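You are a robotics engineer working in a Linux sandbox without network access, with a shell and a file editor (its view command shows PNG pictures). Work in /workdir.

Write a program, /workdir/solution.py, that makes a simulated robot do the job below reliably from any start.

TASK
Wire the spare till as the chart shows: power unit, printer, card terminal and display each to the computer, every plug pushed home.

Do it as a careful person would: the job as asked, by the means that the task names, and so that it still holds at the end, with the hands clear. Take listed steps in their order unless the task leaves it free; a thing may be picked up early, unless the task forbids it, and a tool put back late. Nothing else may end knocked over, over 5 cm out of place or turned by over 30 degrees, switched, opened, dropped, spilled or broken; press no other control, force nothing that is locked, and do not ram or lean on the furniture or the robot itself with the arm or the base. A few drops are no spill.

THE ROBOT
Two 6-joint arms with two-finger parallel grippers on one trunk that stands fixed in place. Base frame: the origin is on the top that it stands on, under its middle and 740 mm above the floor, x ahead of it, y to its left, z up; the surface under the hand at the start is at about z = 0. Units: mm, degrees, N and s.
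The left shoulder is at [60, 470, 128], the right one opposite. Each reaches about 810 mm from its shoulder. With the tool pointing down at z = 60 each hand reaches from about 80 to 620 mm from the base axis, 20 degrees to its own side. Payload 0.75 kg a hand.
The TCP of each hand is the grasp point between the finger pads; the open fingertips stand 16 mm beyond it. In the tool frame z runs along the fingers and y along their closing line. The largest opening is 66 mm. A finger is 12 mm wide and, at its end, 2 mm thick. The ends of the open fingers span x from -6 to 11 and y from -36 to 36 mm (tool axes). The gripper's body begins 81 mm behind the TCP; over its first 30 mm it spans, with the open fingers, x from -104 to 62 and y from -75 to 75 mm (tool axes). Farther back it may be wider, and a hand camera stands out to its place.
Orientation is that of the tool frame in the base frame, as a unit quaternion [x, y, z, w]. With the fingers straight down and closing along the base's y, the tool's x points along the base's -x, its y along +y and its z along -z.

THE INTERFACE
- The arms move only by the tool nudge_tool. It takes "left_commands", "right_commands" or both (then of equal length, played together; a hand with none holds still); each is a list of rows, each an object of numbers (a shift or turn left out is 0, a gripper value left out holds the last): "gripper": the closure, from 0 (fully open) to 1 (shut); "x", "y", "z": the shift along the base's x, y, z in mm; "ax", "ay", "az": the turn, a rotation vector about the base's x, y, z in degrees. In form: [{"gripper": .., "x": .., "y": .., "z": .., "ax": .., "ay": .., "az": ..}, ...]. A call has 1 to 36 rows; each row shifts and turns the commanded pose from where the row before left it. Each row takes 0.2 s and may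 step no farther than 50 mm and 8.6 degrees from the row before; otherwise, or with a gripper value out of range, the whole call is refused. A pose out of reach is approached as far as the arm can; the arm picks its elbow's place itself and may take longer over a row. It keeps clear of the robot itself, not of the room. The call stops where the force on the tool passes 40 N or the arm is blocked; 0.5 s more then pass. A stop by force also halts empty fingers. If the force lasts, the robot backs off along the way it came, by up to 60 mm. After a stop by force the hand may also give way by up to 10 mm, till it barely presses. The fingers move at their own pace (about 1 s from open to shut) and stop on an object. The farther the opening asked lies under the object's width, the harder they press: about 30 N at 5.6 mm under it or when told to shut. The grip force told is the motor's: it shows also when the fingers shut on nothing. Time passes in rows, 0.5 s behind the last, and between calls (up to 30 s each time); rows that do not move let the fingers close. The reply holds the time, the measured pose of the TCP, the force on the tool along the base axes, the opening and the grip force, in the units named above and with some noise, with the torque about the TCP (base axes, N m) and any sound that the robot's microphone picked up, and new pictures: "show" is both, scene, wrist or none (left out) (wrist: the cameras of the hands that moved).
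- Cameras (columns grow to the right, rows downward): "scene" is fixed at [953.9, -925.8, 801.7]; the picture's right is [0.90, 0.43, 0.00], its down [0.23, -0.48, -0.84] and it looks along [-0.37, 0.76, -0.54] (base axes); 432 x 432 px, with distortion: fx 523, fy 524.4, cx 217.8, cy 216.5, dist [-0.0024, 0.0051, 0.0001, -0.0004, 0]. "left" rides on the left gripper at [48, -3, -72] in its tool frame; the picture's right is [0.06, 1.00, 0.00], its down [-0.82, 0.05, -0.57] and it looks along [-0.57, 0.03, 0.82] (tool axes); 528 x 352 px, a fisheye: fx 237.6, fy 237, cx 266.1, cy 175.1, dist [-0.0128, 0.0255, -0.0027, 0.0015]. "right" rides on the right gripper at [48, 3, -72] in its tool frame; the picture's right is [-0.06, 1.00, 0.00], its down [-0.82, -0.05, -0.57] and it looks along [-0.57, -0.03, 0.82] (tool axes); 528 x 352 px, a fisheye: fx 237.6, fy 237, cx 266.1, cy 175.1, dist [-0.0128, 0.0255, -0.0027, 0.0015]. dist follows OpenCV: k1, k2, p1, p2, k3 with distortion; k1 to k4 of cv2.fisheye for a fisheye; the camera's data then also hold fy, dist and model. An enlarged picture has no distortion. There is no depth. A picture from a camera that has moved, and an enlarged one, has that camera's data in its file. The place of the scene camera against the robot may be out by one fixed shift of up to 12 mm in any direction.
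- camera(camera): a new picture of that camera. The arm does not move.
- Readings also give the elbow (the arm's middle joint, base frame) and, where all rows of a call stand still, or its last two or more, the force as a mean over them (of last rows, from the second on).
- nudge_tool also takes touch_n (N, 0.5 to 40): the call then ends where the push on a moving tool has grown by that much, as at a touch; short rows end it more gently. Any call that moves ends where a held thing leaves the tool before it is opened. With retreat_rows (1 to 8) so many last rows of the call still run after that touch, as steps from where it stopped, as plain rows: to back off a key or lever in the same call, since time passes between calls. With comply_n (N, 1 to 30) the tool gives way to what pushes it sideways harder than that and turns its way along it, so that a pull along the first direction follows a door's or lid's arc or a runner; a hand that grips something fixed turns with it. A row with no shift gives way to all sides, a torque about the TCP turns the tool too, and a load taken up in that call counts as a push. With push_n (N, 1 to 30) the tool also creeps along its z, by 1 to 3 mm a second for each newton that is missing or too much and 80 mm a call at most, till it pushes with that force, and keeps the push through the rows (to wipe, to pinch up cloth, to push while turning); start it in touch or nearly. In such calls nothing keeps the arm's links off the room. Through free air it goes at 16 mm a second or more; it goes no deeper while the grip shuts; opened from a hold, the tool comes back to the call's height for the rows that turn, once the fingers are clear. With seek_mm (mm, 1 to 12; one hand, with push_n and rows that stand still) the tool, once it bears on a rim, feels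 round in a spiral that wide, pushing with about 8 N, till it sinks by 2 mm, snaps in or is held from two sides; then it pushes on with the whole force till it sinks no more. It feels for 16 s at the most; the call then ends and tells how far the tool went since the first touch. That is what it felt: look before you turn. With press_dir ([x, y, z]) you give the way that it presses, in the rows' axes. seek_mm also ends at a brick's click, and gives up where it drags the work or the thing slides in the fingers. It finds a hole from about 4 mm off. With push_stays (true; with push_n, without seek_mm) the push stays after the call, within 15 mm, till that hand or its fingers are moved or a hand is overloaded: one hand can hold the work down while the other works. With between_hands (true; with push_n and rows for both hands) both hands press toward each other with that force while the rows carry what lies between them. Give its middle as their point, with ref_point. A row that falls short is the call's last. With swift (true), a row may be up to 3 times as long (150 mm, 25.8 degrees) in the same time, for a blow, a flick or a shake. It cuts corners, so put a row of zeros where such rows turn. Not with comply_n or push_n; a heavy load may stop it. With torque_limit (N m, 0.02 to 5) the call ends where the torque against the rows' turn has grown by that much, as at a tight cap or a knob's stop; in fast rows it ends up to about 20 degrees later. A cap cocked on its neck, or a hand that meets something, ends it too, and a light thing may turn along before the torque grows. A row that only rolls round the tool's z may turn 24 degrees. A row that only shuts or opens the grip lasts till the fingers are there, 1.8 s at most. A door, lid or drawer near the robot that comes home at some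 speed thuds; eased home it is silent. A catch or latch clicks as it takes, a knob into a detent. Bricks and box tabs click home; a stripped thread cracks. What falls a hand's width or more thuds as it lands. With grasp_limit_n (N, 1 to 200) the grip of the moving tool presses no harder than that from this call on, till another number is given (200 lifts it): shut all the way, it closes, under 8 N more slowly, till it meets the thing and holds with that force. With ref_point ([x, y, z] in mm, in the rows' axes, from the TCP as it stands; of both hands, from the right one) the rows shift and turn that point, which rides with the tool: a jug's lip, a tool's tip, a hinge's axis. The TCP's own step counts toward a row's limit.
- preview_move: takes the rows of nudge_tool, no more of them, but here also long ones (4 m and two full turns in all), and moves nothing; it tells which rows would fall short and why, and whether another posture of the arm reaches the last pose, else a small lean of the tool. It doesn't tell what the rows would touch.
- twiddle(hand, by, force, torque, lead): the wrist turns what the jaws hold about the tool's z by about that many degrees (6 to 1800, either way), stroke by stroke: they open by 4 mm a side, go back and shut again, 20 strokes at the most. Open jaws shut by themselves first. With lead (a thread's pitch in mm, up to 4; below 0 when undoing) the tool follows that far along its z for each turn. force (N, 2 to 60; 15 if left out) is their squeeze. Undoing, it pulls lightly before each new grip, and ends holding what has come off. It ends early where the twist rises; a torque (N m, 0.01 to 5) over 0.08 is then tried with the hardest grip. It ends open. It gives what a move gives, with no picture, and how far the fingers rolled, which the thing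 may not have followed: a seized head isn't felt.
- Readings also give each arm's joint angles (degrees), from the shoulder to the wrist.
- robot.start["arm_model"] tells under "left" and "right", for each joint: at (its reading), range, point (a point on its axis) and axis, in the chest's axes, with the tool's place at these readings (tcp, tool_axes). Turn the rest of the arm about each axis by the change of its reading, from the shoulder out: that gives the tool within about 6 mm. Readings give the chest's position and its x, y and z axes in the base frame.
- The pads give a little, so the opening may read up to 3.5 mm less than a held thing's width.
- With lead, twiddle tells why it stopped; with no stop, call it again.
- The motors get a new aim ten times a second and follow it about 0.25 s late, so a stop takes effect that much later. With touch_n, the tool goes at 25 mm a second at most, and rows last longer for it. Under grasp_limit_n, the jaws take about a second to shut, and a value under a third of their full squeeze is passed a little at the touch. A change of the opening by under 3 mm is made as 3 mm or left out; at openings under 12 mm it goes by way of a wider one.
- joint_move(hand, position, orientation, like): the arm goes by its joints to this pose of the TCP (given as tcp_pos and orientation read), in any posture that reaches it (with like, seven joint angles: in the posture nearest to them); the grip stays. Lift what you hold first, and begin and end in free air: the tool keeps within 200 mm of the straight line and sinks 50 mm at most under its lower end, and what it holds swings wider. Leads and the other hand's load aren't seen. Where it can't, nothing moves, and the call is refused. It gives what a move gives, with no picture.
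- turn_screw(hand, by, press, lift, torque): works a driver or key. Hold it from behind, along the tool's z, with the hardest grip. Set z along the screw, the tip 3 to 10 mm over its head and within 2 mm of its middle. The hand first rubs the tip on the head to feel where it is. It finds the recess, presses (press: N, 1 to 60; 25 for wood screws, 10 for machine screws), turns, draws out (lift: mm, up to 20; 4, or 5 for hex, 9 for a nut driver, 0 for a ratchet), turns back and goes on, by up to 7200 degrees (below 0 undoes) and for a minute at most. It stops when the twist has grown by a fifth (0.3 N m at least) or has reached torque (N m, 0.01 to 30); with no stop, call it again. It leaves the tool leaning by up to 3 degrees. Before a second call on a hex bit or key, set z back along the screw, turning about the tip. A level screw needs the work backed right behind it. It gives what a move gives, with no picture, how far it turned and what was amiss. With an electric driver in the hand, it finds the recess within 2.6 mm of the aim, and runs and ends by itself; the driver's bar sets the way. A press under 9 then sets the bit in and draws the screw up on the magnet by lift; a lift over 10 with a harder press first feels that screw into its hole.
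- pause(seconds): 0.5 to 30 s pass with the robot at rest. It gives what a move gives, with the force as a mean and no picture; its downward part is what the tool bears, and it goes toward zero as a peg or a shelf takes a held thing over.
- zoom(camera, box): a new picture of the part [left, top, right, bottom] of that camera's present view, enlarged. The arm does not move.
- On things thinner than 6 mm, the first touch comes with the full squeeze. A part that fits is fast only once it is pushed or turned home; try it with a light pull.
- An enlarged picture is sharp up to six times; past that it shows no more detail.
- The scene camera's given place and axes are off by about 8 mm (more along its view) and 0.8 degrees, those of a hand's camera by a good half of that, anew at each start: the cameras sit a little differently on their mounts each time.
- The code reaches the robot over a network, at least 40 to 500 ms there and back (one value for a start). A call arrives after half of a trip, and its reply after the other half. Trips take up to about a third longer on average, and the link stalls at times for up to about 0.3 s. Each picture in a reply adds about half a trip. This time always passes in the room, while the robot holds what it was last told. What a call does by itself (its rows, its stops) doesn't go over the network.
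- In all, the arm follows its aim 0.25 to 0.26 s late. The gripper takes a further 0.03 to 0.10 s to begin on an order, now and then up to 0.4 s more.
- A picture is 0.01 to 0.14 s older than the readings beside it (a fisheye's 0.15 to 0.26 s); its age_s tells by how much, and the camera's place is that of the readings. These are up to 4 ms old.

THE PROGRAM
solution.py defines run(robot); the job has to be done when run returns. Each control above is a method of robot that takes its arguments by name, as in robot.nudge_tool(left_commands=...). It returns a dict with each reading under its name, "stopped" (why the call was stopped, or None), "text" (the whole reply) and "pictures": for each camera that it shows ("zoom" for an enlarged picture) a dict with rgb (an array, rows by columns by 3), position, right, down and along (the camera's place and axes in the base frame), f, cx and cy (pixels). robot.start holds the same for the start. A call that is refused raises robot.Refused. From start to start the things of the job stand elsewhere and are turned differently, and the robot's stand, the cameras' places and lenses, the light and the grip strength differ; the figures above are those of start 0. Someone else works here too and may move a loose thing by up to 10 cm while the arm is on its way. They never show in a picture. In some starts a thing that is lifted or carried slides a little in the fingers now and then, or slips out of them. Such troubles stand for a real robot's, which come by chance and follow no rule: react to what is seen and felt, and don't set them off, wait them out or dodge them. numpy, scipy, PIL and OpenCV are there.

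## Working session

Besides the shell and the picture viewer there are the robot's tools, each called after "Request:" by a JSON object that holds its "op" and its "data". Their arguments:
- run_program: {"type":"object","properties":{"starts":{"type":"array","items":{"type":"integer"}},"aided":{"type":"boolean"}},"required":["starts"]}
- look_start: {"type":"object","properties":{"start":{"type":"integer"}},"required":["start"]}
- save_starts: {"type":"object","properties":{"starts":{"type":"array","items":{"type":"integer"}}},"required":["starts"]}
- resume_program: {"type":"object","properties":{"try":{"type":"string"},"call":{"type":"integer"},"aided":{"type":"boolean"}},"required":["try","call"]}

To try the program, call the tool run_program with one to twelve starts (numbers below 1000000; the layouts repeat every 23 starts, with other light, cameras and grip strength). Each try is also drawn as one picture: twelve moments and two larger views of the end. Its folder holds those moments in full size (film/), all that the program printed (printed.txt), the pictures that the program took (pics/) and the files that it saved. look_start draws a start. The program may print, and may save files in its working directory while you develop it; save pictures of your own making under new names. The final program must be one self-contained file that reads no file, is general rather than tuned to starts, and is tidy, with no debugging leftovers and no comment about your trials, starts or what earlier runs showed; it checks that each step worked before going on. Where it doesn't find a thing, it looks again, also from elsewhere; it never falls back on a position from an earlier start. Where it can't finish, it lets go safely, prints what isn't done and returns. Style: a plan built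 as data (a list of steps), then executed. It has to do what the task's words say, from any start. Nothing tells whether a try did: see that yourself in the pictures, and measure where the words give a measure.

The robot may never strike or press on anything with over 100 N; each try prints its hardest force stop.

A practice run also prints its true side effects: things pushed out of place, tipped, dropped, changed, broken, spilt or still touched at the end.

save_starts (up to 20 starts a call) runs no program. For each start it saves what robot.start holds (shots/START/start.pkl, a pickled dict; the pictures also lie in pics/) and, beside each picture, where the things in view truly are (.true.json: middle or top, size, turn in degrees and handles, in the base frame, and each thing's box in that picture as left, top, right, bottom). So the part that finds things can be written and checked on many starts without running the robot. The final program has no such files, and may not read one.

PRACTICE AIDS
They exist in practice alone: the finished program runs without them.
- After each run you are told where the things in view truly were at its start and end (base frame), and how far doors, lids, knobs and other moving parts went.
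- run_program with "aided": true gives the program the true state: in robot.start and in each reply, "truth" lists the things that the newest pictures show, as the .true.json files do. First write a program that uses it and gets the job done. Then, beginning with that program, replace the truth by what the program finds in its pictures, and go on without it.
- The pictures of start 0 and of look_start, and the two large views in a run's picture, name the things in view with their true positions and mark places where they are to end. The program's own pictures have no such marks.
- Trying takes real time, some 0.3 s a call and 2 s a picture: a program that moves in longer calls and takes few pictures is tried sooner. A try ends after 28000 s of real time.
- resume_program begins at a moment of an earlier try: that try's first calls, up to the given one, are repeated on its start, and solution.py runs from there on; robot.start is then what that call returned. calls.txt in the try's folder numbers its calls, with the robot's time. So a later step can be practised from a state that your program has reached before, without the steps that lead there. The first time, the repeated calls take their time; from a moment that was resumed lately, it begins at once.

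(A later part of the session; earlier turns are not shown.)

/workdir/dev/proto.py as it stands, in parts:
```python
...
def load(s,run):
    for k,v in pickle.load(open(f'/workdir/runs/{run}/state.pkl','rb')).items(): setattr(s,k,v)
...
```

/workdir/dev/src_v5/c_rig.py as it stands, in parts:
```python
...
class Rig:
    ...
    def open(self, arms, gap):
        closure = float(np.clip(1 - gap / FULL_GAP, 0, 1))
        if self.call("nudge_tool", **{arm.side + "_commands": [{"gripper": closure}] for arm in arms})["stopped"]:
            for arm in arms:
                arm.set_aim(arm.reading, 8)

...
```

```bash
cd /workdir/runs/041_start200; sed -n 100,220p calls.txt | awk '{printf "%s %s %s; ", $1,$2,substr($4,1,1)}'; echo; ls pics/*.png | sed -n 60,150p | xargs -n1 basename | tr '\n' ' '; cat pics/005_zoom.json; cat /workdir/dev/tops.py; cat /workdir/dev/src/e_grips.py
```

```text
100 148.3 n; 101 148.5 z; 102 150.1 n; 103 151.4 n; 104 152.6 n; 105 153.7 n; 106 154.8 n; 107 155.9 n; 108 157.1 n; 109 158.0 n; 110 159.1 n; 111 164.2 n; 112 169.9 n; 113 177.6 n; 114 178.7 n; 115 180.7 n; 116 181.8 n; 117 187.9 n; 118 188.8 j; 119 189.1 z; 120 189.4 z; 121 189.8 z; 122 190.1 z; 123 190.4 z; 124 190.9 z; 125 191.2 z; 126 191.5 z; 127 191.8 z; 128 200.6 n; 129 208.7 n; 130 212.6 n; 131 213.5 n; 132 214.4 n; 133 214.7 z; 134 216.3 n; 135 217.8 n; 136 219.1 n; 137 220.2 n; 138 221.4 n; 139 222.5 n; 140 223.4 n; 141 224.5 n; 142 226.2 n; 143 228.9 n; 144 230.6 n; 145 231.7 n; 146 233.7 n; 147 234.6 n; 148 242.5 n; 149 244.9 n; 150 245.9 j; 151 246.2 z; 152 246.5 z; 153 246.9 z; 154 247.2 z; 155 247.4 z; 156 247.7 z; 157 248.1 z; 158 248.4 z; 159 248.7 z; 160 254.6 n; 161 255.7 n; 162 255.9 z; 163 257.9 n; 164 265.4 n; 165 266.3 j; 166 274.0 n; 167 275.1 n; 168 275.3 z; 169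 277.5 n; 170 278.6 n; 171 279.0 z; 172 280.6 n; 173 281.7 n; 174 281.9 z; 175 284.8 n; 176 285.9 n; 177 286.1 z; 178 292.9 n; 179 293.8 j; 180 298.1 n; 181 299.2 n; 182 299.4 z; 183 306.6 n; 184 307.6 j; 185 311.7 n; 186 312.8 n; 187 313.0 z; 188 317.6 n; 189 318.5 j; 190 325.0 n; 191 326.2 n; 192 326.4 z; 193 334.1 n; 194 335.3 n; 195 335.4 z; 196 339.5 n; 197 340.5 j; 198 340.8 z; 199 341.1 z; 200 341.4 z; 201 341.8 z; 202 342.0 z; 203 342.3 z; 204 342.6 z; 205 343.0 z; 206 343.3 z; 207 349.2 n; 208 350.5 n; 209 350.7 z; 210 358.7 n; 211 359.7 j; 212 367.2 n; 213 368.3 n; 214 368.5 z; 215 370.8 n; 216 371.9 n; 217 372.2 z; 218 373.6 n; 219 374.7 n; 220 374.9 z; 
1037_zoom.png 103_zoom.png 1040_zoom.png 1041_zoom.png 1042_zoom.png 1043_zoom.png 1044_zoom.png 1045_zoom.png 1046_zoom.png 1047_zoom.png 1048_zoom.png 104_zoom.png 1051_zoom.png 1056_zoom.png 1060_zoom.png 1063_zoom.png 1066_zoom.png 106_zoom.png 1071_zoom.png 1076_zoom.png 107_zoom.png 1081_zoom.png 1084_zoom.png 1087_zoom.png 1088_zoom.png 1089_zoom.png 108_zoom.png 1090_zoom.png 1091_zoom.png 1092_zoom.png 1093_zoom.png 1094_zoom.png 1095_zoom.png 1098_zoom.png 109_zoom.png 1103_zoom.png 1107_zoom.png 110_zoom.png 1110_zoom.png 1113_zoom.png 1118_zoom.png 111_zoom.png 1123_zoom.png 1128_zoom.png 112_zoom.png 1131_zoom.png 1134_zoom.png 1135_zoom.png 1136_zoom.png 1137_zoom.png 1138_zoom.png 1139_zoom.png 113_zoom.png 1140_zoom.png 1141_zoom.png 1142_zoom.png 1145_zoom.png 1150_zoom.png 1153_zoom.png 1157_zoom.png 1160_zoom.png 1165_zoom.png 1170_zoom.png 1175_zoom.png 1178_zoom.png 1181_zoom.png 1182_zoom.png 1183_zoom.png 1184_zoom.png 1185_zoom.png 1186_zoom.png 1187_zoom.png 1188_zoom.png 1189_zoom.png 1192_zoom.png 1197_zoom.png 1200_zoom.png 1203_zoom.png 1207_zoom.png 1212_zoom.png 1217_zoom.png 121_zoom.png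 1222_zoom.png 1225_zoom.png 1228_zoom.png 1229_zoom.png 1230_zoom.png 1231_zoom.png 1232_zoom.png 1233_zoom.png 1234_zoom.png {"position": [908.6, -624.6, 1080.0], "right": [0.8651, 0.5016, 0.0], "down": [0.3787, -0.6533, -0.6556], "along": [-0.3288, 0.5672, -0.7551], "f": 2309.7, "cx": 871.3, "cy": 864.5, "age_s": 0.031}from d import *
ims=[]
for a in sys.argv[3:]:
    run,ns=a.split(':'); D=data(run.replace('_','_start')); row=state(D,1e9).bench.row; N=[n for n,d in D['views'].items() if d['name']=='scene' and cv2.imdecode(d['hidden'],0).mean()<.8]
    for x in ns.split(','):
        lo,hi=map(int,(x.split('-')*2)[:2])
        for n in ([min(N,key=lambda n:abs(n-lo))] if lo==hi else [n for n in N if lo<=n<=hi]):
            im=top(view(D['views'][n]),row); cv2.putText(im,run.split('_')[1]+':'+str(n),(5,230),0,1,(255,0,255),2); ims.append(im)
grid(ims,int(sys.argv[1]),'../v/a.png',float(sys.argv[2]))
# ------------------------------------------------------------------------------------ choosing grips

PAD = shift(3.5, 0, 12)  # the middle of what the fingertips grip, in the tool's frame
REAR = -9.0  # where a plug is gripped to be pushed in, from its middle
HOVER = 42.0
SAG = 2.5  # how far a plug's tip dips as the arm gives under the push
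UNREADY = 1.5  # the cost of a plug that has to be moved before it can be plugged in
SPOT_AXES = range(-195, -44, 15), range(-300, 301, 15), range(-110, 111, 10)  # x, y and yaw before a socket

# How the hand stands to a plug. Roll and skew only serve to reach it: the jaws turn the plug as they shut.
Grip = namedtuple("Grip", "along heading lean roll skew")
# How a socket is served: the arm, its wrist's roll, the leans with their costs, and the cost of each spot.
Entry = namedtuple("Entry", "arm roll leans readiness")
Move = namedtuple("Move", "arm socket plug grip spots")  # with no spots, the plug goes into its socket


def jaw_gap(colour, grip):
    return 2 * BODY[colour][1] + 13 + np.abs(grip.skew) / 3


def above_table(tool, gap, room=1.3):
    """The pose, raised as far as keeps the fingertips off the table."""
    lowest = apply(tool, finger_rings(gap)[:, 0].reshape(-1, 3))[..., 2].min(-1)
    return shift(z=np.maximum(room - lowest, 0)) @ tool


def gripping(colour, plug, grip):
    """The tool's pose to take a plug that lies on the table."""
    tool = plug @ shift(grip.along) @ turn(Z, grip.skew) @ turn(X, grip.roll) @ pointing_down(grip.heading, grip.lean)
    return above_table(tool @ inverse(PAD), 2 * BODY[colour][1] + 10)


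def hold_of(colour, grip):
    """The tool's pose in the frame of the plug, once the jaws have shut."""
    return shift(z=-LYING_Z) @ gripping(colour, shift(z=LYING_Z), grip._replace(roll=0, skew=0))


def tip_of(colour):
    return shift(BODY[colour][0] + TIP[colour][0])


def options(*choices):
    return np.array(list(product(*choices)), float).T


def shortfall(room, enough):
    """A cost that grows from 0 at enough room to 1 at none, and steeply beyond."""
    return np.maximum(1 - room / enough, 0) ** 2 + 10 * np.maximum(-room / enough, 0)


def best_entry(bench, arm, socket, hold):
    """How a held plug is best tilted about its tip to go in, what that costs, and the wrist's roll there."""
    pitch, roll = options(range(-6, 7), range(-20, 21, 5) if socket.colour == "red" else [0])
    tilts = turn(Y, pitch - SAG) @ turn(X, roll)
    outside, home = (bench.socket_pose(socket) @ shift(depth) @ tilts @ inverse(tip_of(socket.colour)) @ hold
                     for depth in (-1, TIP[socket.colour][0]))
    joints = joints_for(arm.side, home)
    room = arm_clearance(bench.obstacles(), arm.side, joints, 2 * BODY[socket.colour][1])
    cost = (shortfall(room, 6) + shortfall(arm.reach_room(outside), 8) + shortfall(arm.joint_room(joints) - 1, 6)
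            + (pitch / 3) ** 2 + np.abs(roll) / 50)
    return cost.min(), tilts[cost.argmin()], joints[cost.argmin(), 5]


def sprung(plugs, mates, side):
    """Plugs that lie free, turned as far as their springy cord turns them against the table's friction."""
    chord = (plugs - mates)[..., :2, 3]
    splay = 1.35 * np.degrees(np.arcsin(np.clip((length(chord) - LEAD_WIDTH) / 400, 0, 1)))
    off = wrap(bearing(chord) + side * (splay - 90) - yaw_of(plugs))
    return plugs @ turn(Z, off - np.clip(off, -25, 25))


def nearness(tree, points, reach):
    """From 1 on one of the tree's points to 0 that far from all of them."""
    return np.maximum(1 - tree.query(points[..., :2], distance_upper_bound=np.max(reach))[0] / reach, 0) ** 2


class Router:
    """Finds the next move that brings a lead's plugs nearer to their sockets. Costs count in extra moves."""

    def __init__(self, bench, colour, chance):
        self.bench, self.colour, self.chance = bench, colour, chance
        self.boxes = bench.obstacles()
        left, right = bench.sockets(colour)
        self.mate, self.side = {left: right, right: left}, {left: 1, right: -1}
        self.entries = {socket: self.find_entry(socket) for socket in (left, right) if socket not in bench.filled}
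        self.others = bench.clutter(colour)

    def strain(self, arm, tool):
        """Joint angles for a pose near the table, and the cost of being close to the arm's limits there."""
        joints = joints_for(arm.side, tool)
        reach = arm.reach_room(shift(z=15) @ tool) - 2
        return joints, 0.5 * (shortfall(reach, 14) + shortfall(arm.joint_room(joints) - 1, 6))

    def crowding(self, arm, joints):
        return 0.5 * shortfall(arm_clearance(self.boxes, arm.side, joints, 2 * BODY[self.colour][1] + 18) - 2, 8)

    def find_entry(self, socket):
        choices = []
        for arm, lean in product(self.bench.rig.arms, range(-20, 15, 2)):
            cost, _, roll = best_entry(self.bench, arm, socket, hold_of(self.colour, Grip(REAR, 0, lean, 0, 0)))
            choices.append((cost + abs(lean) / 100, arm, lean, roll))
        least, arm, best, roll = min(choices, key=lambda choice: choice[0])
        if least > 4:
            raise Trouble("neither hand reaches the socket")
        leans = {lean: cost - least for cost, its, lean, _ in choices if its is arm and cost < least + 0.5}
        x, y, yaw = np.meshgrid(*SPOT_AXES, indexing="ij")
        spots = self.bench.socket_pose(socket) @ flat(x, y, LYING_Z - SOCKET_Z, yaw)
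        readiness = np.full(x.shape, UNREADY)
        for lean in {best, min(leans)}:
            joints, cost = self.strain(arm, gripping(self.colour, spots, Grip(REAR, 0, lean, 0, 0)))
            cost += leans[lean]
            better = (cost < readiness) & (np.abs(joints[..., 5] - roll) < 150)
            cost[better] += self.crowding(arm, joints[better])
            readiness[better] = np.minimum(cost, readiness)[better]
        return Entry(arm, roll, leans, gaussian_filter(readiness, (0.7, 0.7, 1.2)))

    def clutter(self, plugs):
        points = apply(plugs, lattice((-26, REAR, 6, 22), [0], [0]))
        return nearness(self.others, points, [22, 36, 26, 20]) @ [0.6, 2.5, 1, 0.5]

    def to_go(self, socket, plugs):
        """The cost of getting a plug that lies like this into its socket."""
        entry, local = self.entries[socket], inverse(self.bench.socket_pose(socket)) @ plugs.reshape(-1, 4, 4)
        x, y, yaw = place = local[:, 0, 3], local[:, 1, 3], yaw_of(local)
        index = [(value - axis.start) / axis.step for value, axis in zip(place, SPOT_AXES)]
        cost = map_coordinates(entry.readiness, index, order=1, cval=UNREADY) + np.hypot(x + 70, y) / 600 + np.abs(yaw) / 400
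        beyond = np.maximum(stretch(entry.arm.side, plugs) - 650, 0)
        return cost.reshape(plugs.shape[:-2]) + beyond / 80 + self.clutter(plugs)

    def afterwards(self, first, plugs):
        """The same for the lead's other plug, once the first is in."""
        second, seated = self.mate[first], self.bench.seated_pose(first)
        local = apply(inverse(seated), plugs[..., :3, 3])
        hemmed_in = np.clip((55 - self.side[second] * local[..., 1]) / 35, 0, 1.5)
        dragged = np.maximum(length(local) - 260, 0) / 100
        return self.to_go(second, sprung(plugs, seated, self.side[second])) + hemmed_in + dragged

    def outlook(self, plugs):
        """The cost of finishing the lead, with its loose plugs given by their sockets."""
        if len(plugs) == 1:
            (socket, plug), = plugs.items()
            return self.afterwards(self.mate[socket], plug)
        return np.minimum(*(self.to_go(a, plugs[a]) + self.afterwards(a, plugs[b]) for a, b in permutations(plugs)))

    def lay_costs(self, lays):
        return self.outlook({socket: lays @ shift(0, side * LEAD_WIDTH / 2, LYING_Z) for socket, side in self.side.items()})

    def loose_plugs(self):
        """The loose plugs by their sockets, such that the lead does not cross itself."""
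        def crossing(plugs):
            return sum(side * apply(inverse(a), b[:3, 3])[1] for side, a, b in zip((1, -1), plugs, plugs[::-1]))

        return dict(zip(self.entries, min(permutations(self.bench.plugs), key=crossing)))

    def spots(self, socket):
        """Places to put a socket's plug down, with their costs."""
        plugs, mate, side = self.loose_plugs(), self.mate[socket], self.side[socket]
        x, y, yaw = options((62, 78, 95, 115, 140), range(-400, 401, 16), range(60, 301, 12))
        spots = self.bench.row @ flat(x, y, LYING_Z, yaw)
        spots = spots[clearance(self.boxes, apply(spots, [[-30, 0, 0], [0, 0, 0], [28, 0, 0]])) > 25]
        if mate in plugs:
            cost = self.outlook({socket: sprung(spots, plugs[mate], side), mate: sprung(plugs[mate], spots, -side)})
            cost += np.maximum(length((spots - plugs[mate])[:, :3, 3]) - 240, 0) / 100
        else:
            cost = self.outlook({socket: spots})
        cord, way = self.bench.cords[self.colour], inverse(plugs[socket]) @ spots
        own = cKDTree(cord[length(cord - plugs[socket][:3, 3]) > 40, :2])
        cost += 0.4 * nearness(own, spots[:, :3, 3], 30) + length(way[:, :3, 3]) / 1000 + np.abs(yaw_of(way)) / 800
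        return spots, cost + self.chance(len(spots))

    def set_down(self, arm, hold, wrist_roll, spots, spot_costs):
        """The best pose in which to let go of a held plug, with its cost."""
        rolls = np.array([0, -12, 12, -24, 24])
        tools = above_table(spots[:, None] @ turn(X, rolls) @ hold, 2 * BODY[self.colour][1] + 10, 2)
        joints, cost = self.strain(arm, tools)
        cost += spot_costs[:, None] + (rolls / 40) ** 2 + shortfall(170 - np.abs(joints[..., 5] - wrist_roll), 20)
        best = np.argsort(cost, axis=None)[:150]
        cost = cost.ravel()[best] + self.crowding(arm, joints.reshape(-1, 6)[best])
        return cost.min(), tools.reshape(-1, 4, 4)[best[cost.argmin()]]

    def best_grip(self, arm, plug, along, heading, lean):
        roll, skew = options((0, -5, 5, -10, 10), (0, -9, 9, -18, 18, -27, 27))
        joints, cost = self.strain(arm, gripping(self.colour, plug, Grip(along, heading, lean, roll, skew)))
        cost += self.crowding(arm, joints) + 0.3 * (roll / 10) ** 2 + 0.2 * (skew / 18) ** 2
        i = cost.argmin()
        return cost[i] + self.chance(1)[0], Grip(along, heading, lean, roll[i], skew[i]), joints[i, 5]

    def moves(self, socket, plugs, detour):
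        """The ways to take a socket's plug, to plug it in or to put it elsewhere, each with its cost."""
        entry, plug, mate = self.entries[socket], plugs[socket], self.mate[socket]
        rest = self.afterwards(socket, plugs[mate]) if mate in plugs else 0
        for lean, extra in entry.leans.items():
            cost, grip, roll = self.best_grip(entry.arm, plug, REAR, 0, lean)
            if cost < 0.6 + detour and abs(roll - entry.roll) < 190:
                yield cost + extra + rest + 0.6 * (grip.roll / 10) ** 2, Move(entry.arm, socket, plug, grip, None)
        spots = self.spots(socket)
        for arm, heading, lean in product(self.bench.rig.arms, (0, 180), (-37, -25, -12, 0, 12, 25, 37)):
            cost, grip, roll = self.best_grip(arm, plug, -2, heading, lean)
            if cost < 1:
                onward = self.set_down(arm, hold_of(self.colour, grip), roll, *spots)[0]
                if onward < 12:
                    yield detour + cost + onward + 0.25 * (lean / 37) ** 2, Move(arm, socket, plug, grip, spots)

    def next_move(self, detour):
        """The best move, given the cost of one that does not plug in."""
        plugs = self.loose_plugs()
        moves = [move for socket in plugs for move in self.moves(socket, plugs, detour)]
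        return min(moves, key=lambda move: move[0])[1] if moves else None


# ------------------------------------------------------------------------------------- carrying leads

FINGERTIP, PINCH_GAP = shift(3.5, 0, 16), 18.0

# In the frame of a slack lead, which is between its plugs: its points, and the way of its bend as it is laid.
SLACK_LEAD = np.r_[lattice(range(25, -201, -15), (-25, 25), [0]), lattice([-222], (-15, 15), [0])]
LAYING = shift([38, 38, -20, -90, -148, -194, -220, -BEND_BACK], 0, [305, 250, 218, 180, 138, 90, 45, 8])
LIFTING = shift([0, 0, 25, 70, 110], 0, [0, HOVER, 140, 230, 305])  # from where the bend lay

# A hold on a cord: where, how its normal is turned from the lead's heading, how the hand stands, and the lift.
Pinch = namedtuple("Pinch", "cost arm spot off heading lean lift")
Haul = namedtuple("Haul", "cost pinch lay swing laying final")


def cheapest(hauls):
    return min((haul for haul in hauls if haul.cost < 12), key=lambda haul: haul.cost, default=None)


def within_reach(arm, tools):
    """The poses, tilted about the fingertips towards the shoulder as far as the arm's reach demands."""
    points = (tools @ FINGERTIP)[..., :3, 3]
    pivot = flat(*np.moveaxis(points, -1, 0), bearing(points - shoulder(arm.side)))
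    local, tilt = inverse(pivot) @ tools, np.zeros(tools.shape[:-2])
    for _ in range(14):
        tilt += np.clip((14 - arm.reach_room(pivot @ turn(Y, -tilt) @ local)) / 3.7, 0, 8)
    return pivot @ turn(Y, -tilt) @ local


def pinching(arm, places, heading, lean):
    """The tool's poses to hold a cord at these frames. It leans less once it is well off the table."""
    lean = lean * np.interp(places[..., 2, 3], (60, 250), (1, 0.25))
    return within_reach(arm, places @ pointing_down(heading, lean) @ inverse(FINGERTIP))


class Hauler:
    """Plans how a whole lead is lifted by its bend and laid down slack, clear of the others."""

    def __init__(self, bench, colour, chance):
        self.bench, self.colour, self.chance = bench, colour, chance
        self.boxes, self.others = bench.obstacles(), bench.clutter(colour)

    def way_costs(self, arm, tools):
        """The cost of following poses, which run along the last of their axes."""
        joints = joints_for(arm.side, tools)
        steps = np.diff(joints, axis=-2)
        cost = 0.5 * (shortfall(arm.reach_room(tools), 8) + shortfall(arm.joint_room(joints) - 1, 8)
                      + shortfall(np.minimum(85 - np.abs(joints[..., 3]), joints[..., 4] - 25), 15)).max(-1)
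        cost += 9 * (np.abs(steps).max((-1, -2), initial=0) > 90)
        fair = cost < 2
        passed = np.concatenate([joints, *(joints[..., 1:, :] - share * steps for share in (0.33, 0.67))], -2)[fair]
        cost[fair] += 0.5 * shortfall(arm_clearance(self.boxes, arm.side, passed, PINCH_GAP) - 3, 12).max(-1)
        return cost

    def pinch_costs(self, arm, lifts):
        """For the ways of lifting a cord, the costs and poses of each stand of the hand, and those stands."""
        heading, lean = options((-90, 90), range(-48, 49, 12))
        tools = pinching(arm, lifts[:, None], heading[:, None], lean[:, None])
        roll = np.degrees(np.arcsin(tools[:, :, 0, 2, Y]))
        cluttered = nearness(self.others, apply(lifts[:, 0], lattice((-10, 0, 10), [0], [0])), 16).sum(-1)
        cost = self.way_costs(arm, tools) + (roll / 22) ** 4 + (roll / 40) ** 2 + 0.25 * (lean / 48) ** 2
        return cost + cluttered[:, None], tools, heading, lean

    def pieces(self, points):
        """About each of these points: the cord's middle, its bearing, and a cost if it is not a single line."""
        cord = self.bench.cords[self.colour]
        pieces = [cord[length(cord - point) < 12] for point in points]
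        _, sizes, axes = np.linalg.svd([np.cov(piece.T, bias=True) + np.eye(3) / 9 for piece in pieces])
        return np.array([piece.mean(0) for piece in pieces]), bearing(axes[:, 0]), 3 * (sizes[:, 1] / sizes[:, 0]) ** 2

    def pinches(self, arm, bend):
        """The arm's best holds near the bend, with the camera on either side."""
        cord = self.bench.cords[self.colour]
        near = cord[length(cord - bend[:3, 3]) < 22]
        spots, bearings, extra = self.pieces(near[np.argsort(near @ bend[:3, Y])][::len(near) // 8 + 1])
        offs = (bearings - yaw_of(bend)) % 180 - 90
        lifts = flat(*spots.T[:2], 0, yaw_of(bend))[:, None] @ LIFTING @ turn(Z, offs)[:, None]
        points, aloft = lifts[..., :3, 3], np.array([[0], [0], [0.5], [1], [1]])
        outward = (points - shoulder(arm.side)) * [1, 1, 0]
        points -= aloft * np.maximum(length(outward) - 670, 0)[..., None] * unit(outward)
        if self.bench.local(bend[:3, 3])[0] > 0:
            points += aloft * np.maximum(75 - self.bench.local(points)[..., :1], 0) * self.bench.row[:3, X]
        cost, tools, heading, lean = self.pinch_costs(arm, lifts)
        cost = np.where(cost < 1.5, cost, np.inf)
        cost += (extra + length(spots - bend[:3, 3]) / 80 + (offs / 100) ** 2 + self.chance(len(spots)))[:, None]
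        for way in (-90, 90):
            i, j = np.unravel_index(np.where(heading == way, cost, np.inf).argmin(), cost.shape)
            if np.isfinite(cost[i, j]):
                yield Pinch(cost[i, j], arm, spots[i], offs[i], heading[j], lean[j], tools[i, j])

    def tugs(self, wanted):
        """Each arm's best way to draw the cord, held near a point, to open table on its own side."""
        bench, cord = self.bench, self.bench.cords[self.colour]
        cord = cord[bench.local(cord)[:, 0] < TABLE_FRONT - 8]
        for plug in bench.plugs:
            cord = cord[length(cord - plug[:3, 3]) > 45]
        if len(cord) < 50:
            return
        spots, bearings, extra = self.pieces(cord[::len(cord) // 70 + 1])
        x = bench.local(spots)[:, :1]
        inward = np.clip(x + 115 - bench.local(wanted)[0], 90, 140) - x
        for arm in bench.rig.arms:
            along = np.clip(bench.local(shoulder(arm.side) / 2)[1] - bench.local(wanted)[1], -70, 70)
            steps = shift(inward * [0, 0, 0.5, 1, 1], along * np.array([0, 0, 0, 1, 1]), [0, HOVER, 60, 60, 8])
            places = bench.row @ steps @ inverse(bench.row) @ flat(*spots.T[:2], 0, bearings + 90)[:, None]
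            cost, tools, heading, lean = self.pinch_costs(arm, places)
            cost = np.where(cost < 1.5, cost, np.inf)
            cost += (extra + length(spots - wanted) / 150 + self.chance(len(spots)))[:, None]
            i, j = np.unravel_index(cost.argmin(), cost.shape)
            pinch = Pinch(cost[i, j], arm, spots[i], 0, heading[j], lean[j], tools[i, j, :2])
            yield Haul(pinch.cost, pinch, None, tools[i, j, 2:4], tools[i, j, 4:], False)

    def lays(self):
        """Places where the lead can lie, with the cost of what it lies on and of hanging over the edge."""
        x, y, yaw = options(range(-220, 201, 15), range(-620, 621, 20), range(0, 360, 15))
        lays = self.bench.row @ flat(x, y, 0, yaw)[(x > 0) | (np.abs(y) > ROW_HALF)]
        x, y, _ = np.moveaxis(self.bench.local(apply(lays, [[35, 0, 0], [-BEND_BACK, 0, 0]])), -1, 0)
        margins = np.minimum(TABLE_FRONT - x, TABLE_HALF - 25 - np.abs(y))
        fits = (margins > [55, -55]).all(1) & (x > -280).all(1)
        lays, overhang = lays[fits], np.maximum(15 - margins[fits, 1], 0)
        points = apply(lays, SLACK_LEAD)
        free = (clearance(self.boxes, points) > 15) & (clearance(self.boxes, apply(lays, [[35, 0, 20]])) > 42)
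        for side in SIDES:
            free &= length((points - shoulder(side))[..., :2]).min(1) > 140
        return lays[free], (overhang / 200 + nearness(self.others, points, 20).mean(1))[free]

    def swing(self, arm, ends):
        """The ends of a swing, raised so that the hanging plugs pass over the devices, and its cost."""
        ways = []
        for rise in (0, 40, 80, 120):
            raised = within_reach(arm, shift(z=rise) @ ends)
            joints = arm.course(*joints_for(arm.side, raised), 25)
            plugs = apply(tool_at(arm.side, joints), FINGERTIP[None, :3, 3]) - [0, 0, BEND_BACK + 25]
            room = min(arm_clearance(self.boxes, arm.side, joints, 0).min(), clearance(self.boxes, plugs).min() - 15)
            ways.append((0.3 * (shortfall(room, 20) + shortfall(arm.joint_room(joints).min(), 8)) + rise / 400, raised))
            if room > 20:
                break
        return min(ways, key=lambda way: way[0])

    def layings(self, pinch, lays, costs, final):
        """The best ways to lay the lead from this hold."""
        arm, best = pinch.arm, np.argsort(costs)[:80]
        places = lays[best, None] @ LAYING @ turn(Z, pinch.off)
        tangent = pointing_down(pinch.heading, pinch.lean)[Y, :3]
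        for share in (1, 0.3):
            tools = pinching(arm, places, pinch.heading, share * pinch.lean)
            astray = (inverse(places) @ tools)[..., :3, :3] @ tangent
            cost = (pinch.cost + costs[best] + self.way_costs(arm, tools) + 0.5 * astray[:, -1, 2] ** 2
                    + (wrap(bearing(astray) - 90) ** 2).max(1) / 50 ** 2)
            for i in np.argsort(cost)[:6]:
                extra, swing = self.swing(arm, np.array([pinch.lift[-1], tools[i, 0]]))
                yield Haul(cost[i] + extra, pinch, lays[best[i]], swing, tools[i], final[best[i]])

    def hauls(self, bend, goal_costs, relay_cost):
        """Ways straight to where the goal costs least, or to where the other hand can take the lead on."""
        lays, costs = self.lays()
        goals, bends = costs + goal_costs(lays) + self.chance(len(lays)), lays @ shift(-BEND_BACK)
        effort = {arm: sum((np.maximum(stretch(arm.side, T) - 600, 0) / 150) ** 4 + shortfall(stretch(arm.side, T) - 120, 100)
                           for T in (lays @ LAYING[0], bends)) for arm in self.bench.rig.arms}
        for arm, other in permutations(effort):
            pinches = list(self.pinches(arm, bend))
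            shared = (effort[arm] < 1) & (stretch(other.side, bends) < 730) & bool(pinches)
            relayed = np.where(shared, costs + relay_cost + (goals + effort[other]).min(), np.inf)
            relayed[shared] += 1.5 * self.pinch_costs(other, bends[shared, None])[0].min(1)
            relayed += np.maximum(stretch(other.side, bends) - 600, 0) / 300 + nearness(self.others, bends[:, :3, 3], 40)
            for pinch in pinches:
                yield from self.layings(pinch, lays, np.minimum(goals, relayed) + effort[arm], goals < relayed)
```

```bash
cd /workdir/dev; cat src/d_bench.py; cat d.py
```

```text
# -------------------------------------------------------------------------------------------- bench

HAND_SIGHT = 340.0  # how far off a hand's camera still places things well

Socket = namedtuple("Socket", "colour device")
Sighting = namedtuple("Sighting", "arm reading local mark")  # a mark is a socket, or a ray of the scene camera


class Bench:
    """Where things are. The row's x points out of the devices' faces and its y runs along them."""

    def __init__(self, rig):
        self.rig = rig
        self.row = self.first_row = self.chart = None
        self.along = {Socket(colour, "computer"): (i - 1.5) * SOCKET_PITCH for i, colour in enumerate(COLOURS)}
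        self.sightings, self.errors = [], np.zeros(21)
        self.filled = set()
        self.plugs, self.cords, self.laid = [], {}, {}

    def local(self, points):
        return apply(inverse(self.row), points)

    def sockets(self, colour):
        """A lead's sockets, first that of the plug which lies on the left when both point at the row."""
        sockets = [Socket(colour, "computer"), Socket(colour, DEVICES[colour])]
        if sockets[1] not in self.along:
            raise Trouble(f"the {DEVICES[colour]} has not been found")
        return sorted(sockets, key=self.along.get)

    def loose(self, colour):
        return 2 - sum(socket.colour == colour for socket in self.filled)

    def socket_pose(self, socket):
        return self.row @ flat(0, self.along[socket], SOCKET_Z, 180)

    def seated_pose(self, socket):
        return self.socket_pose(socket) @ shift(-BODY[socket.colour][0])

    @property
    def cramped(self):
        """Whether the printer's lead, once plugged in, crosses the strip of table that both arms reach."""
        return self.local([0, 0, 0])[1] - self.along[Socket("blue", "computer")] < 45

    def on_table(self, points):
        x, y, _ = np.moveaxis(self.local(points), -1, 0)
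        return (x > np.where(np.abs(y) > ROW_HALF, -320, -12)) & (x < TABLE_FRONT + 30) & (np.abs(y) < TABLE_HALF - 15)

    def in_sight(self, points):
        """Whether the scene camera sees these points."""
        lines = points[..., None, :] + np.arange(1, 8)[:, None] / 40 * (self.rig.scene_pose[:3, 3] - points[..., None, :])
        return self.rig.in_scene(points) & (clearance(self.housings(), lines) > 12)

    def housings(self):
        places = {"computer": 0.0, **{s.device: y for s, y in self.along.items() if s.device != "computer"}}
        boxes = [(y, box) for device, y in places.items() for box in HOUSINGS[device]]
        if len(places) < len(HOUSINGS):
            boxes.append((0.0, (0, 150, 420, 138)))
        return [(self.row @ shift(-(near + far) / 2, y), np.array([(far - near) / 2, half, top]))
                for y, (near, far, half, top) in boxes]

    def obstacles(self):
        boxes = self.housings() + [(shift(), np.array([42, 42, 170])), (shift(), np.array([25, 25, 900]))]
        boxes += [(self.seated_pose(s) @ shift(-5), BODY[s.colour] + [5, 0, 0]) for s in self.filled]
        if self.chart is not None:
            boxes.append((self.chart, np.array([8, CHART_HALF, CHART_TOP])))
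        return boxes

    def note(self, arm, view, point, mark):
        reading = None if arm is None else arm.reading
        self.sightings.append(Sighting(arm, reading, apply(inverse(view.pose), point), mark))
        if isinstance(mark, Socket):
            self.along.setdefault(mark, self.local(point)[1])

    def note_labels(self, arm, view):
        """Takes the labels on the row's line for those of the computer or of their colour's device."""
        for colour in COLOURS:
            if arm is None:
                points, slack = find_labels(view, colour, yaw_of(self.row) + 180, (8, 8, 1, .3, .3, 2)), 20
            else:
                points, slack = find_labels(view, colour, yaw_of(self.row) + 180, (8, 8, 8, 3, 3, 3)), 60
                points = [point for point in points if length(point - view.pose[:3, 3]) < HAND_SIGHT]
            x, y, _ = self.local(np.reshape(points, (-1, 3))).T
            for socket in (Socket(colour, "computer"), Socket(colour, DEVICES[colour])):
                if socket in self.along:
                    misses = np.hypot(x, y - self.along[socket])
                else:
                    misses = np.where((np.abs(y) > 145) & (np.abs(y) < ROW_HALF), np.abs(x), np.inf)
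                if misses.min(initial=np.inf) < slack:
                    self.note(arm, view, points[misses.argmin()], socket)
        self.calibrate()
        view.pose = self.rig.scene_pose if arm is None else arm.pose @ arm.mount

    def scene_ray(self, point):
        return unit(apply(inverse(self.rig.scene_pose), point))

    def calibrate(self):
        """Fits the scene camera's error, both arms' joint offsets and the row to all sightings."""
        if not self.sightings:
            return
        told, arms = camera_pose(self.rig.scene), self.rig.arms
        loose = [socket for socket in self.along if socket.device != "computer"]
        local = np.array([s.local for s in self.sightings])
        sight, distance = unit(local), length(local)

        def unpack(x):
            return (told @ twist(x[:6]), x[6:18].reshape(2, 6), self.first_row @ flat(x[18], x[19], 0, x[20]),
                    {**self.along, **dict(zip(loose, x[21:]))})

        def misses(x):
            scene, offsets, row, along = unpack(x)
            cameras, marks = np.tile(scene, (len(local), 1, 1)), []
            for arm, its in zip(arms, offsets):
                own = [i for i, s in enumerate(self.sightings) if s.arm is arm]
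                readings = np.reshape([self.sightings[i].reading for i in own], (-1, 6))
                cameras[own] = tool_at(arm.side, readings + its) @ arm.mount
            for s in self.sightings:
                if isinstance(s.mark, Socket):
                    marks.append(apply(row, [0, along[s.mark], SOCKET_Z + LABEL_UP]))
                else:
                    ray = scene[:3, :3] @ s.mark
                    marks.append(scene[:3, 3] + ray * (LYING_Z - scene[2, 3]) / ray[2])
            miss = apply(inverse(cameras), np.array(marks)[:, None])[:, 0] - local
            farther = np.sum(miss * sight, 1)
            return np.r_[(miss - farther[:, None] * sight).ravel(), farther / (1.2 + (distance / 110) ** 2)]

        x = np.r_[self.errors, [self.along[socket] for socket in loose]]
        spread = [12, 12, 18, .6, .6, .6] + 2 * [.85, .45, .55, 2.3, 1.1, 2.5] + [40, 40, 5] + len(loose) * [1e4]
        for scale in (8, 3, 1.2):
            x = solve(misses, x, spread, scale, 1)
        self.errors = x[:21]
        self.rig.scene_pose, (arms[0].offsets, arms[1].offsets), self.row, self.along = unpack(x)

    def hide_devices(self, view, grow):
        solids = [apply(T, np.maximum(CORNERS * half, [-1e3, -1e3, 0])) for T, half in self.housings()]
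        view.hidden |= view.cover([corners - 8 * self.row[:3, 0] for corners in solids])
        solids = [apply(self.socket_pose(socket), LABEL_OUTLINE[0]) for socket in self.along]
        solids += [apply(self.seated_pose(s) @ shift(-5), CORNERS * (BODY[s.colour] + [5, 0, 0])) for s in self.filled]
        view.hidden |= view.cover(solids, grow)

    def table_view(self):
        return self.rig.scene_view(apply(self.row, lattice((-20, TABLE_FRONT + 25), (-560, 560), (0, 40))))

    def forget_leads(self):
        self.plugs, self.cords = [], {colour: np.zeros((0, 3)) for colour in COLOURS}

    def cord_points(self, view, colour, within):
        """What a view shows of a lead. One that is plugged in sags from its sockets to the table."""
        uv = np.argwhere(view.coloured(colour))[:, ::-1]
        points = view.at_height(uv, CORD_Z)
        for _ in range(0 if self.loose(colour) else 4):
            points = view.at_height(uv, np.interp(self.local(points)[:, :1], (45, 170), (SOCKET_Z, CORD_Z)))
        return 2 * np.unique((points[within(points)] / 2).round(), axis=0)

    def note_leads(self, view, colour, sight):
        """Adds the cords that a view shows, and the loose plugs of one colour."""
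        def within(points):
            return self.on_table(points) & (length(points - view.pose[:3, 3]) < sight)

        self.hide_devices(view, 5)
        for each in COLOURS:
            self.cords[each] = np.r_[self.cords[each], self.cord_points(view, each, within)]
        self.plugs += [plug for plug in find_plugs(view, colour, within)
                       if all(length(plug[:3, 3] - known[:3, 3]) > 22 for known in self.plugs)]
        del self.plugs[self.loose(colour):]

    def clutter(self, colour):
        """A tree of the points where other leads lie, and of where cords come out of sockets."""
        points = [self.laid.get(each, cord) if len(cord) < 200 else cord for each, cord in self.cords.items() if each != colour]
        points += [apply(self.socket_pose(socket), lattice(range(-90, 0, 5), [0], [0])) for socket in self.filled]
        return cKDTree(np.concatenate(points)[:, :2])

    def trace(self, colour):
        """A tree of a loose lead's points, the run of cord from each to the nearer plug, and which that is."""
        cord = self.cords[colour]
        if len(cord) < 50:
            return None
        thickest = cord[cKDTree(cord).query_ball_point(cord, 9, return_length=True).argmax()]
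        ends = [plug[:3, 3] for plug in self.plugs] or [thickest]
        tree = cKDTree(np.r_[ends, 4 * np.unique((cord / 4).round(), axis=0)] * [1, 1, 0])
        run, _, end = dijkstra(tree.sparse_distance_matrix(tree, 26).tocsr(), indices=range(len(ends)),
                               min_only=True, return_predecessors=True)
        return tree, run, end

    def bend(self, colour, slack=0):
        """The frame at a loose lead's middle, with its x towards the plugs. With slack, one side may be unseen."""
        cord, trace = self.cords[colour], self.trace(colour)
        if trace is None:
            return None
        off = np.abs(trace[1] - HALF_LEAD)
        middle = trace[0].data[off.argmin()]
        distances = length(cord - middle)
        ways = unit(cord - middle)[(distances > 14) & (distances < 28)]
        cut_off = off.min() >= slack and length(ways.sum(0)) >= 0.9 * len(ways)
        return None if off.min() > 70 or cut_off else flat(*middle, bearing(cord[distances < 90].mean(0) - middle))

    def overhangs(self, colour):
        trace = self.trace(colour)
        return trace is not None and self.local(trace[0].data[trace[1] < HALF_LEAD])[:, 0].max() > TABLE_FRONT + 20

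    def snag(self, view, colour):
        """How badly a lead would catch on others if lifted: a little under them, a lot if wound round them."""
        trace, snag = self.trace(colour), 0
        for other in set(COLOURS) - {colour} if trace else ():
            tree, run, end = trace
            under, over = (tree.query(find_crossings(view, *pair))[1] for pair in ((colour, other), (other, colour)))
            wound = any(run[o] < run[u] - 8 and (end[o] == end[u] or run[u] > HALF_LEAD - 25) for u in under for o in over)
            snag += np.sum(run[under] > 35) + 10 * wound
        return snag

    def shows_plug(self, view, socket):
        top = apply(self.seated_pose(socket), lattice(range(-10, 11, 5), (-4, 0, 4), [LYING_Z]))
        return sample(view.coloured(socket.colour), view.project(top), 0).mean() > 0.3


import sys,glob,pickle,zlib,cv2,numpy as np
import main as M
from main import *
from u import grid
np.set_printoptions(precision=2,suppress=True,linewidth=200)
M.DBG=print
def data(run):
    d=sorted(glob.glob(f'/workdir/runs/{run}/'))[-1]; L=lambda f:pickle.load(open(d+f+'.pkl','rb'))
    return dict(ck=L('ck'),lag=L('lag'),views=dict(sorted(x for i in range(4) for x in L(f'views{i}').items())))
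def view(d):
    v=View(dict(rgb=cv2.imdecode(np.frombuffer(d['jpg'],np.uint8),1)[...,::-1],f=d['focal'],cx=d['centre'][0]+.5,cy=d['centre'][1]+.5),1,d['pose']); v.hidden=cv2.imdecode(d['hidden'],0); return v
def state(D,n): return pickle.loads(zlib.decompress(D['ck'][max(k for k in D['ck'] if k<=n)]))[0]
def rgb(v,g=.8): return np.ascontiguousarray((255*(np.clip(v.img,0,255)/255)**g).astype(np.uint8))
def dots(im,uv,col=(255,0,255)):
    for p in uv: cv2.circle(im,tuple(np.clip(p,-1e4,1e4).round().astype(int)),1,col,-1)
def top(v,row,y=560,k=1.6):
    yy,xx=np.meshgrid(np.arange(-y,y,k),np.arange(-90,290,k))
    return np.ascontiguousarray(sample(v.img,v.project(apply(row,np.stack([xx,yy,0*xx+3],-1))),0).clip(0,255).astype(np.uint8))
def pic(D,n):
    d=D['views'][n]; v=view(d); im=rgb(v)
    for kind,a,r in d.get('fits',[]):
        if kind=='plug': dots(im,v.project(apply(r[0],plug_outline(a[0],(inverse(r[0])@v.pose)[:3,3],3)[0])))
        else: dots(im,v.project(apply(r[0],np.r_[rim_outline(a[0])[0],LABEL_OUTLINE[0]])),(0,255,255))
    if d['name']=='scene': im=cv2.resize(im,(528,528),interpolation=cv2.INTER_AREA)
    cv2.putText(im,str(n),(5,30),0,1,(255,0,255),2); return im
if __name__=='__main__':
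    # d.py RUN cols scale calls... | d.py RUN cols scale scene [from to]
    ims=[]
    for run in sorted(glob.glob('/workdir/runs/'+sys.argv[1])):
      D=data(run.split('/')[-1]); a=sys.argv[4:]
      if a[0] in ('scene','last'):
        row=state(D,1e9).bench.row; lo,hi=map(int,a[1:]) if a[1:] else (0,1e9)
        N=[n for n,d in D['views'].items() if d['name']=='scene' and lo<=n<=hi]
        for n in N[-1:] if a[0]=='last' else N:
                im=top(view(D['views'][n]),row); cv2.putText(im,run.split('start')[1]+':'+str(n),(5,30),0,1,(255,0,255),2)
                if (im.max(2)>0).mean()>.5: ims.append(im)
      else:
        for x in a:
            lo,hi=map(int,(x.split('-')*2)[:2]); ims+=[pic(D,n) for n in D['views'] if lo<=n<=hi and (lo==hi or D['views'][n]['name']!='scene')]
    grid(ims,int(sys.argv[2]),'/workdir/v/a.png',float(sys.argv[3]))
```

```bash
cd /workdir/dev; cat > raw.py <<'E'
"""raw.py RUN cols scale from-to : stitched scene views and hand views of an unlogged run"""
import sys,glob,json,numpy as np,cv2,os
run=glob.glob('/workdir/runs/'+sys.argv[1].replace('_','_start'))[0]; cols=int(sys.argv[2]); size=int(sys.argv[3])
S=json.load(open(run+'/pics/000_scene.json')); ims=[]; last=None
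for rg in sys.argv[4:]:
  lo,hi=map(int,(rg.split('-')*2)[:2])
  for n in range(lo,hi+1):
    f=run+'/pics/%03d_zoom'%n
    if not os.path.exists(f+'.png'): last=None; continue
    j=json.load(open(f+'.json')); im=cv2.imread(f+'.png')
    if np.allclose(j['position'],S['position'],atol=1):
        if last is None: last=np.zeros((size,size,3),np.uint8); ims.append((n,last))
        k=S['f']*size/432/j['f']; M=np.array([[k,0,S['cx']*size/432-k*j['cx']],[0,k,S['cy']*size/432-k*j['cy']]])
        w=cv2.warpAffine(cv2.GaussianBlur(im,(0,0),.4/k),M,(size,size)); np.maximum(last,w,out=last)
    else: ims.append((n,cv2.resize(im,(size,size),interpolation=cv2.INTER_AREA))); last=None
for n,im in ims: cv2.putText(im,str(n),(5,25),0,.8,(255,0,255),2)
ims=[i for _,i in ims]; ims+=[ims[0]*0]*(-len(ims)%cols)
cv2.imwrite('/workdir/v/a.png',np.vstack([np.hstack(ims[i:i+cols]) for i in range(0,len(ims),cols)]))
E
python raw.py 041_200 3 560 85-185
```

```text
(no output)
```

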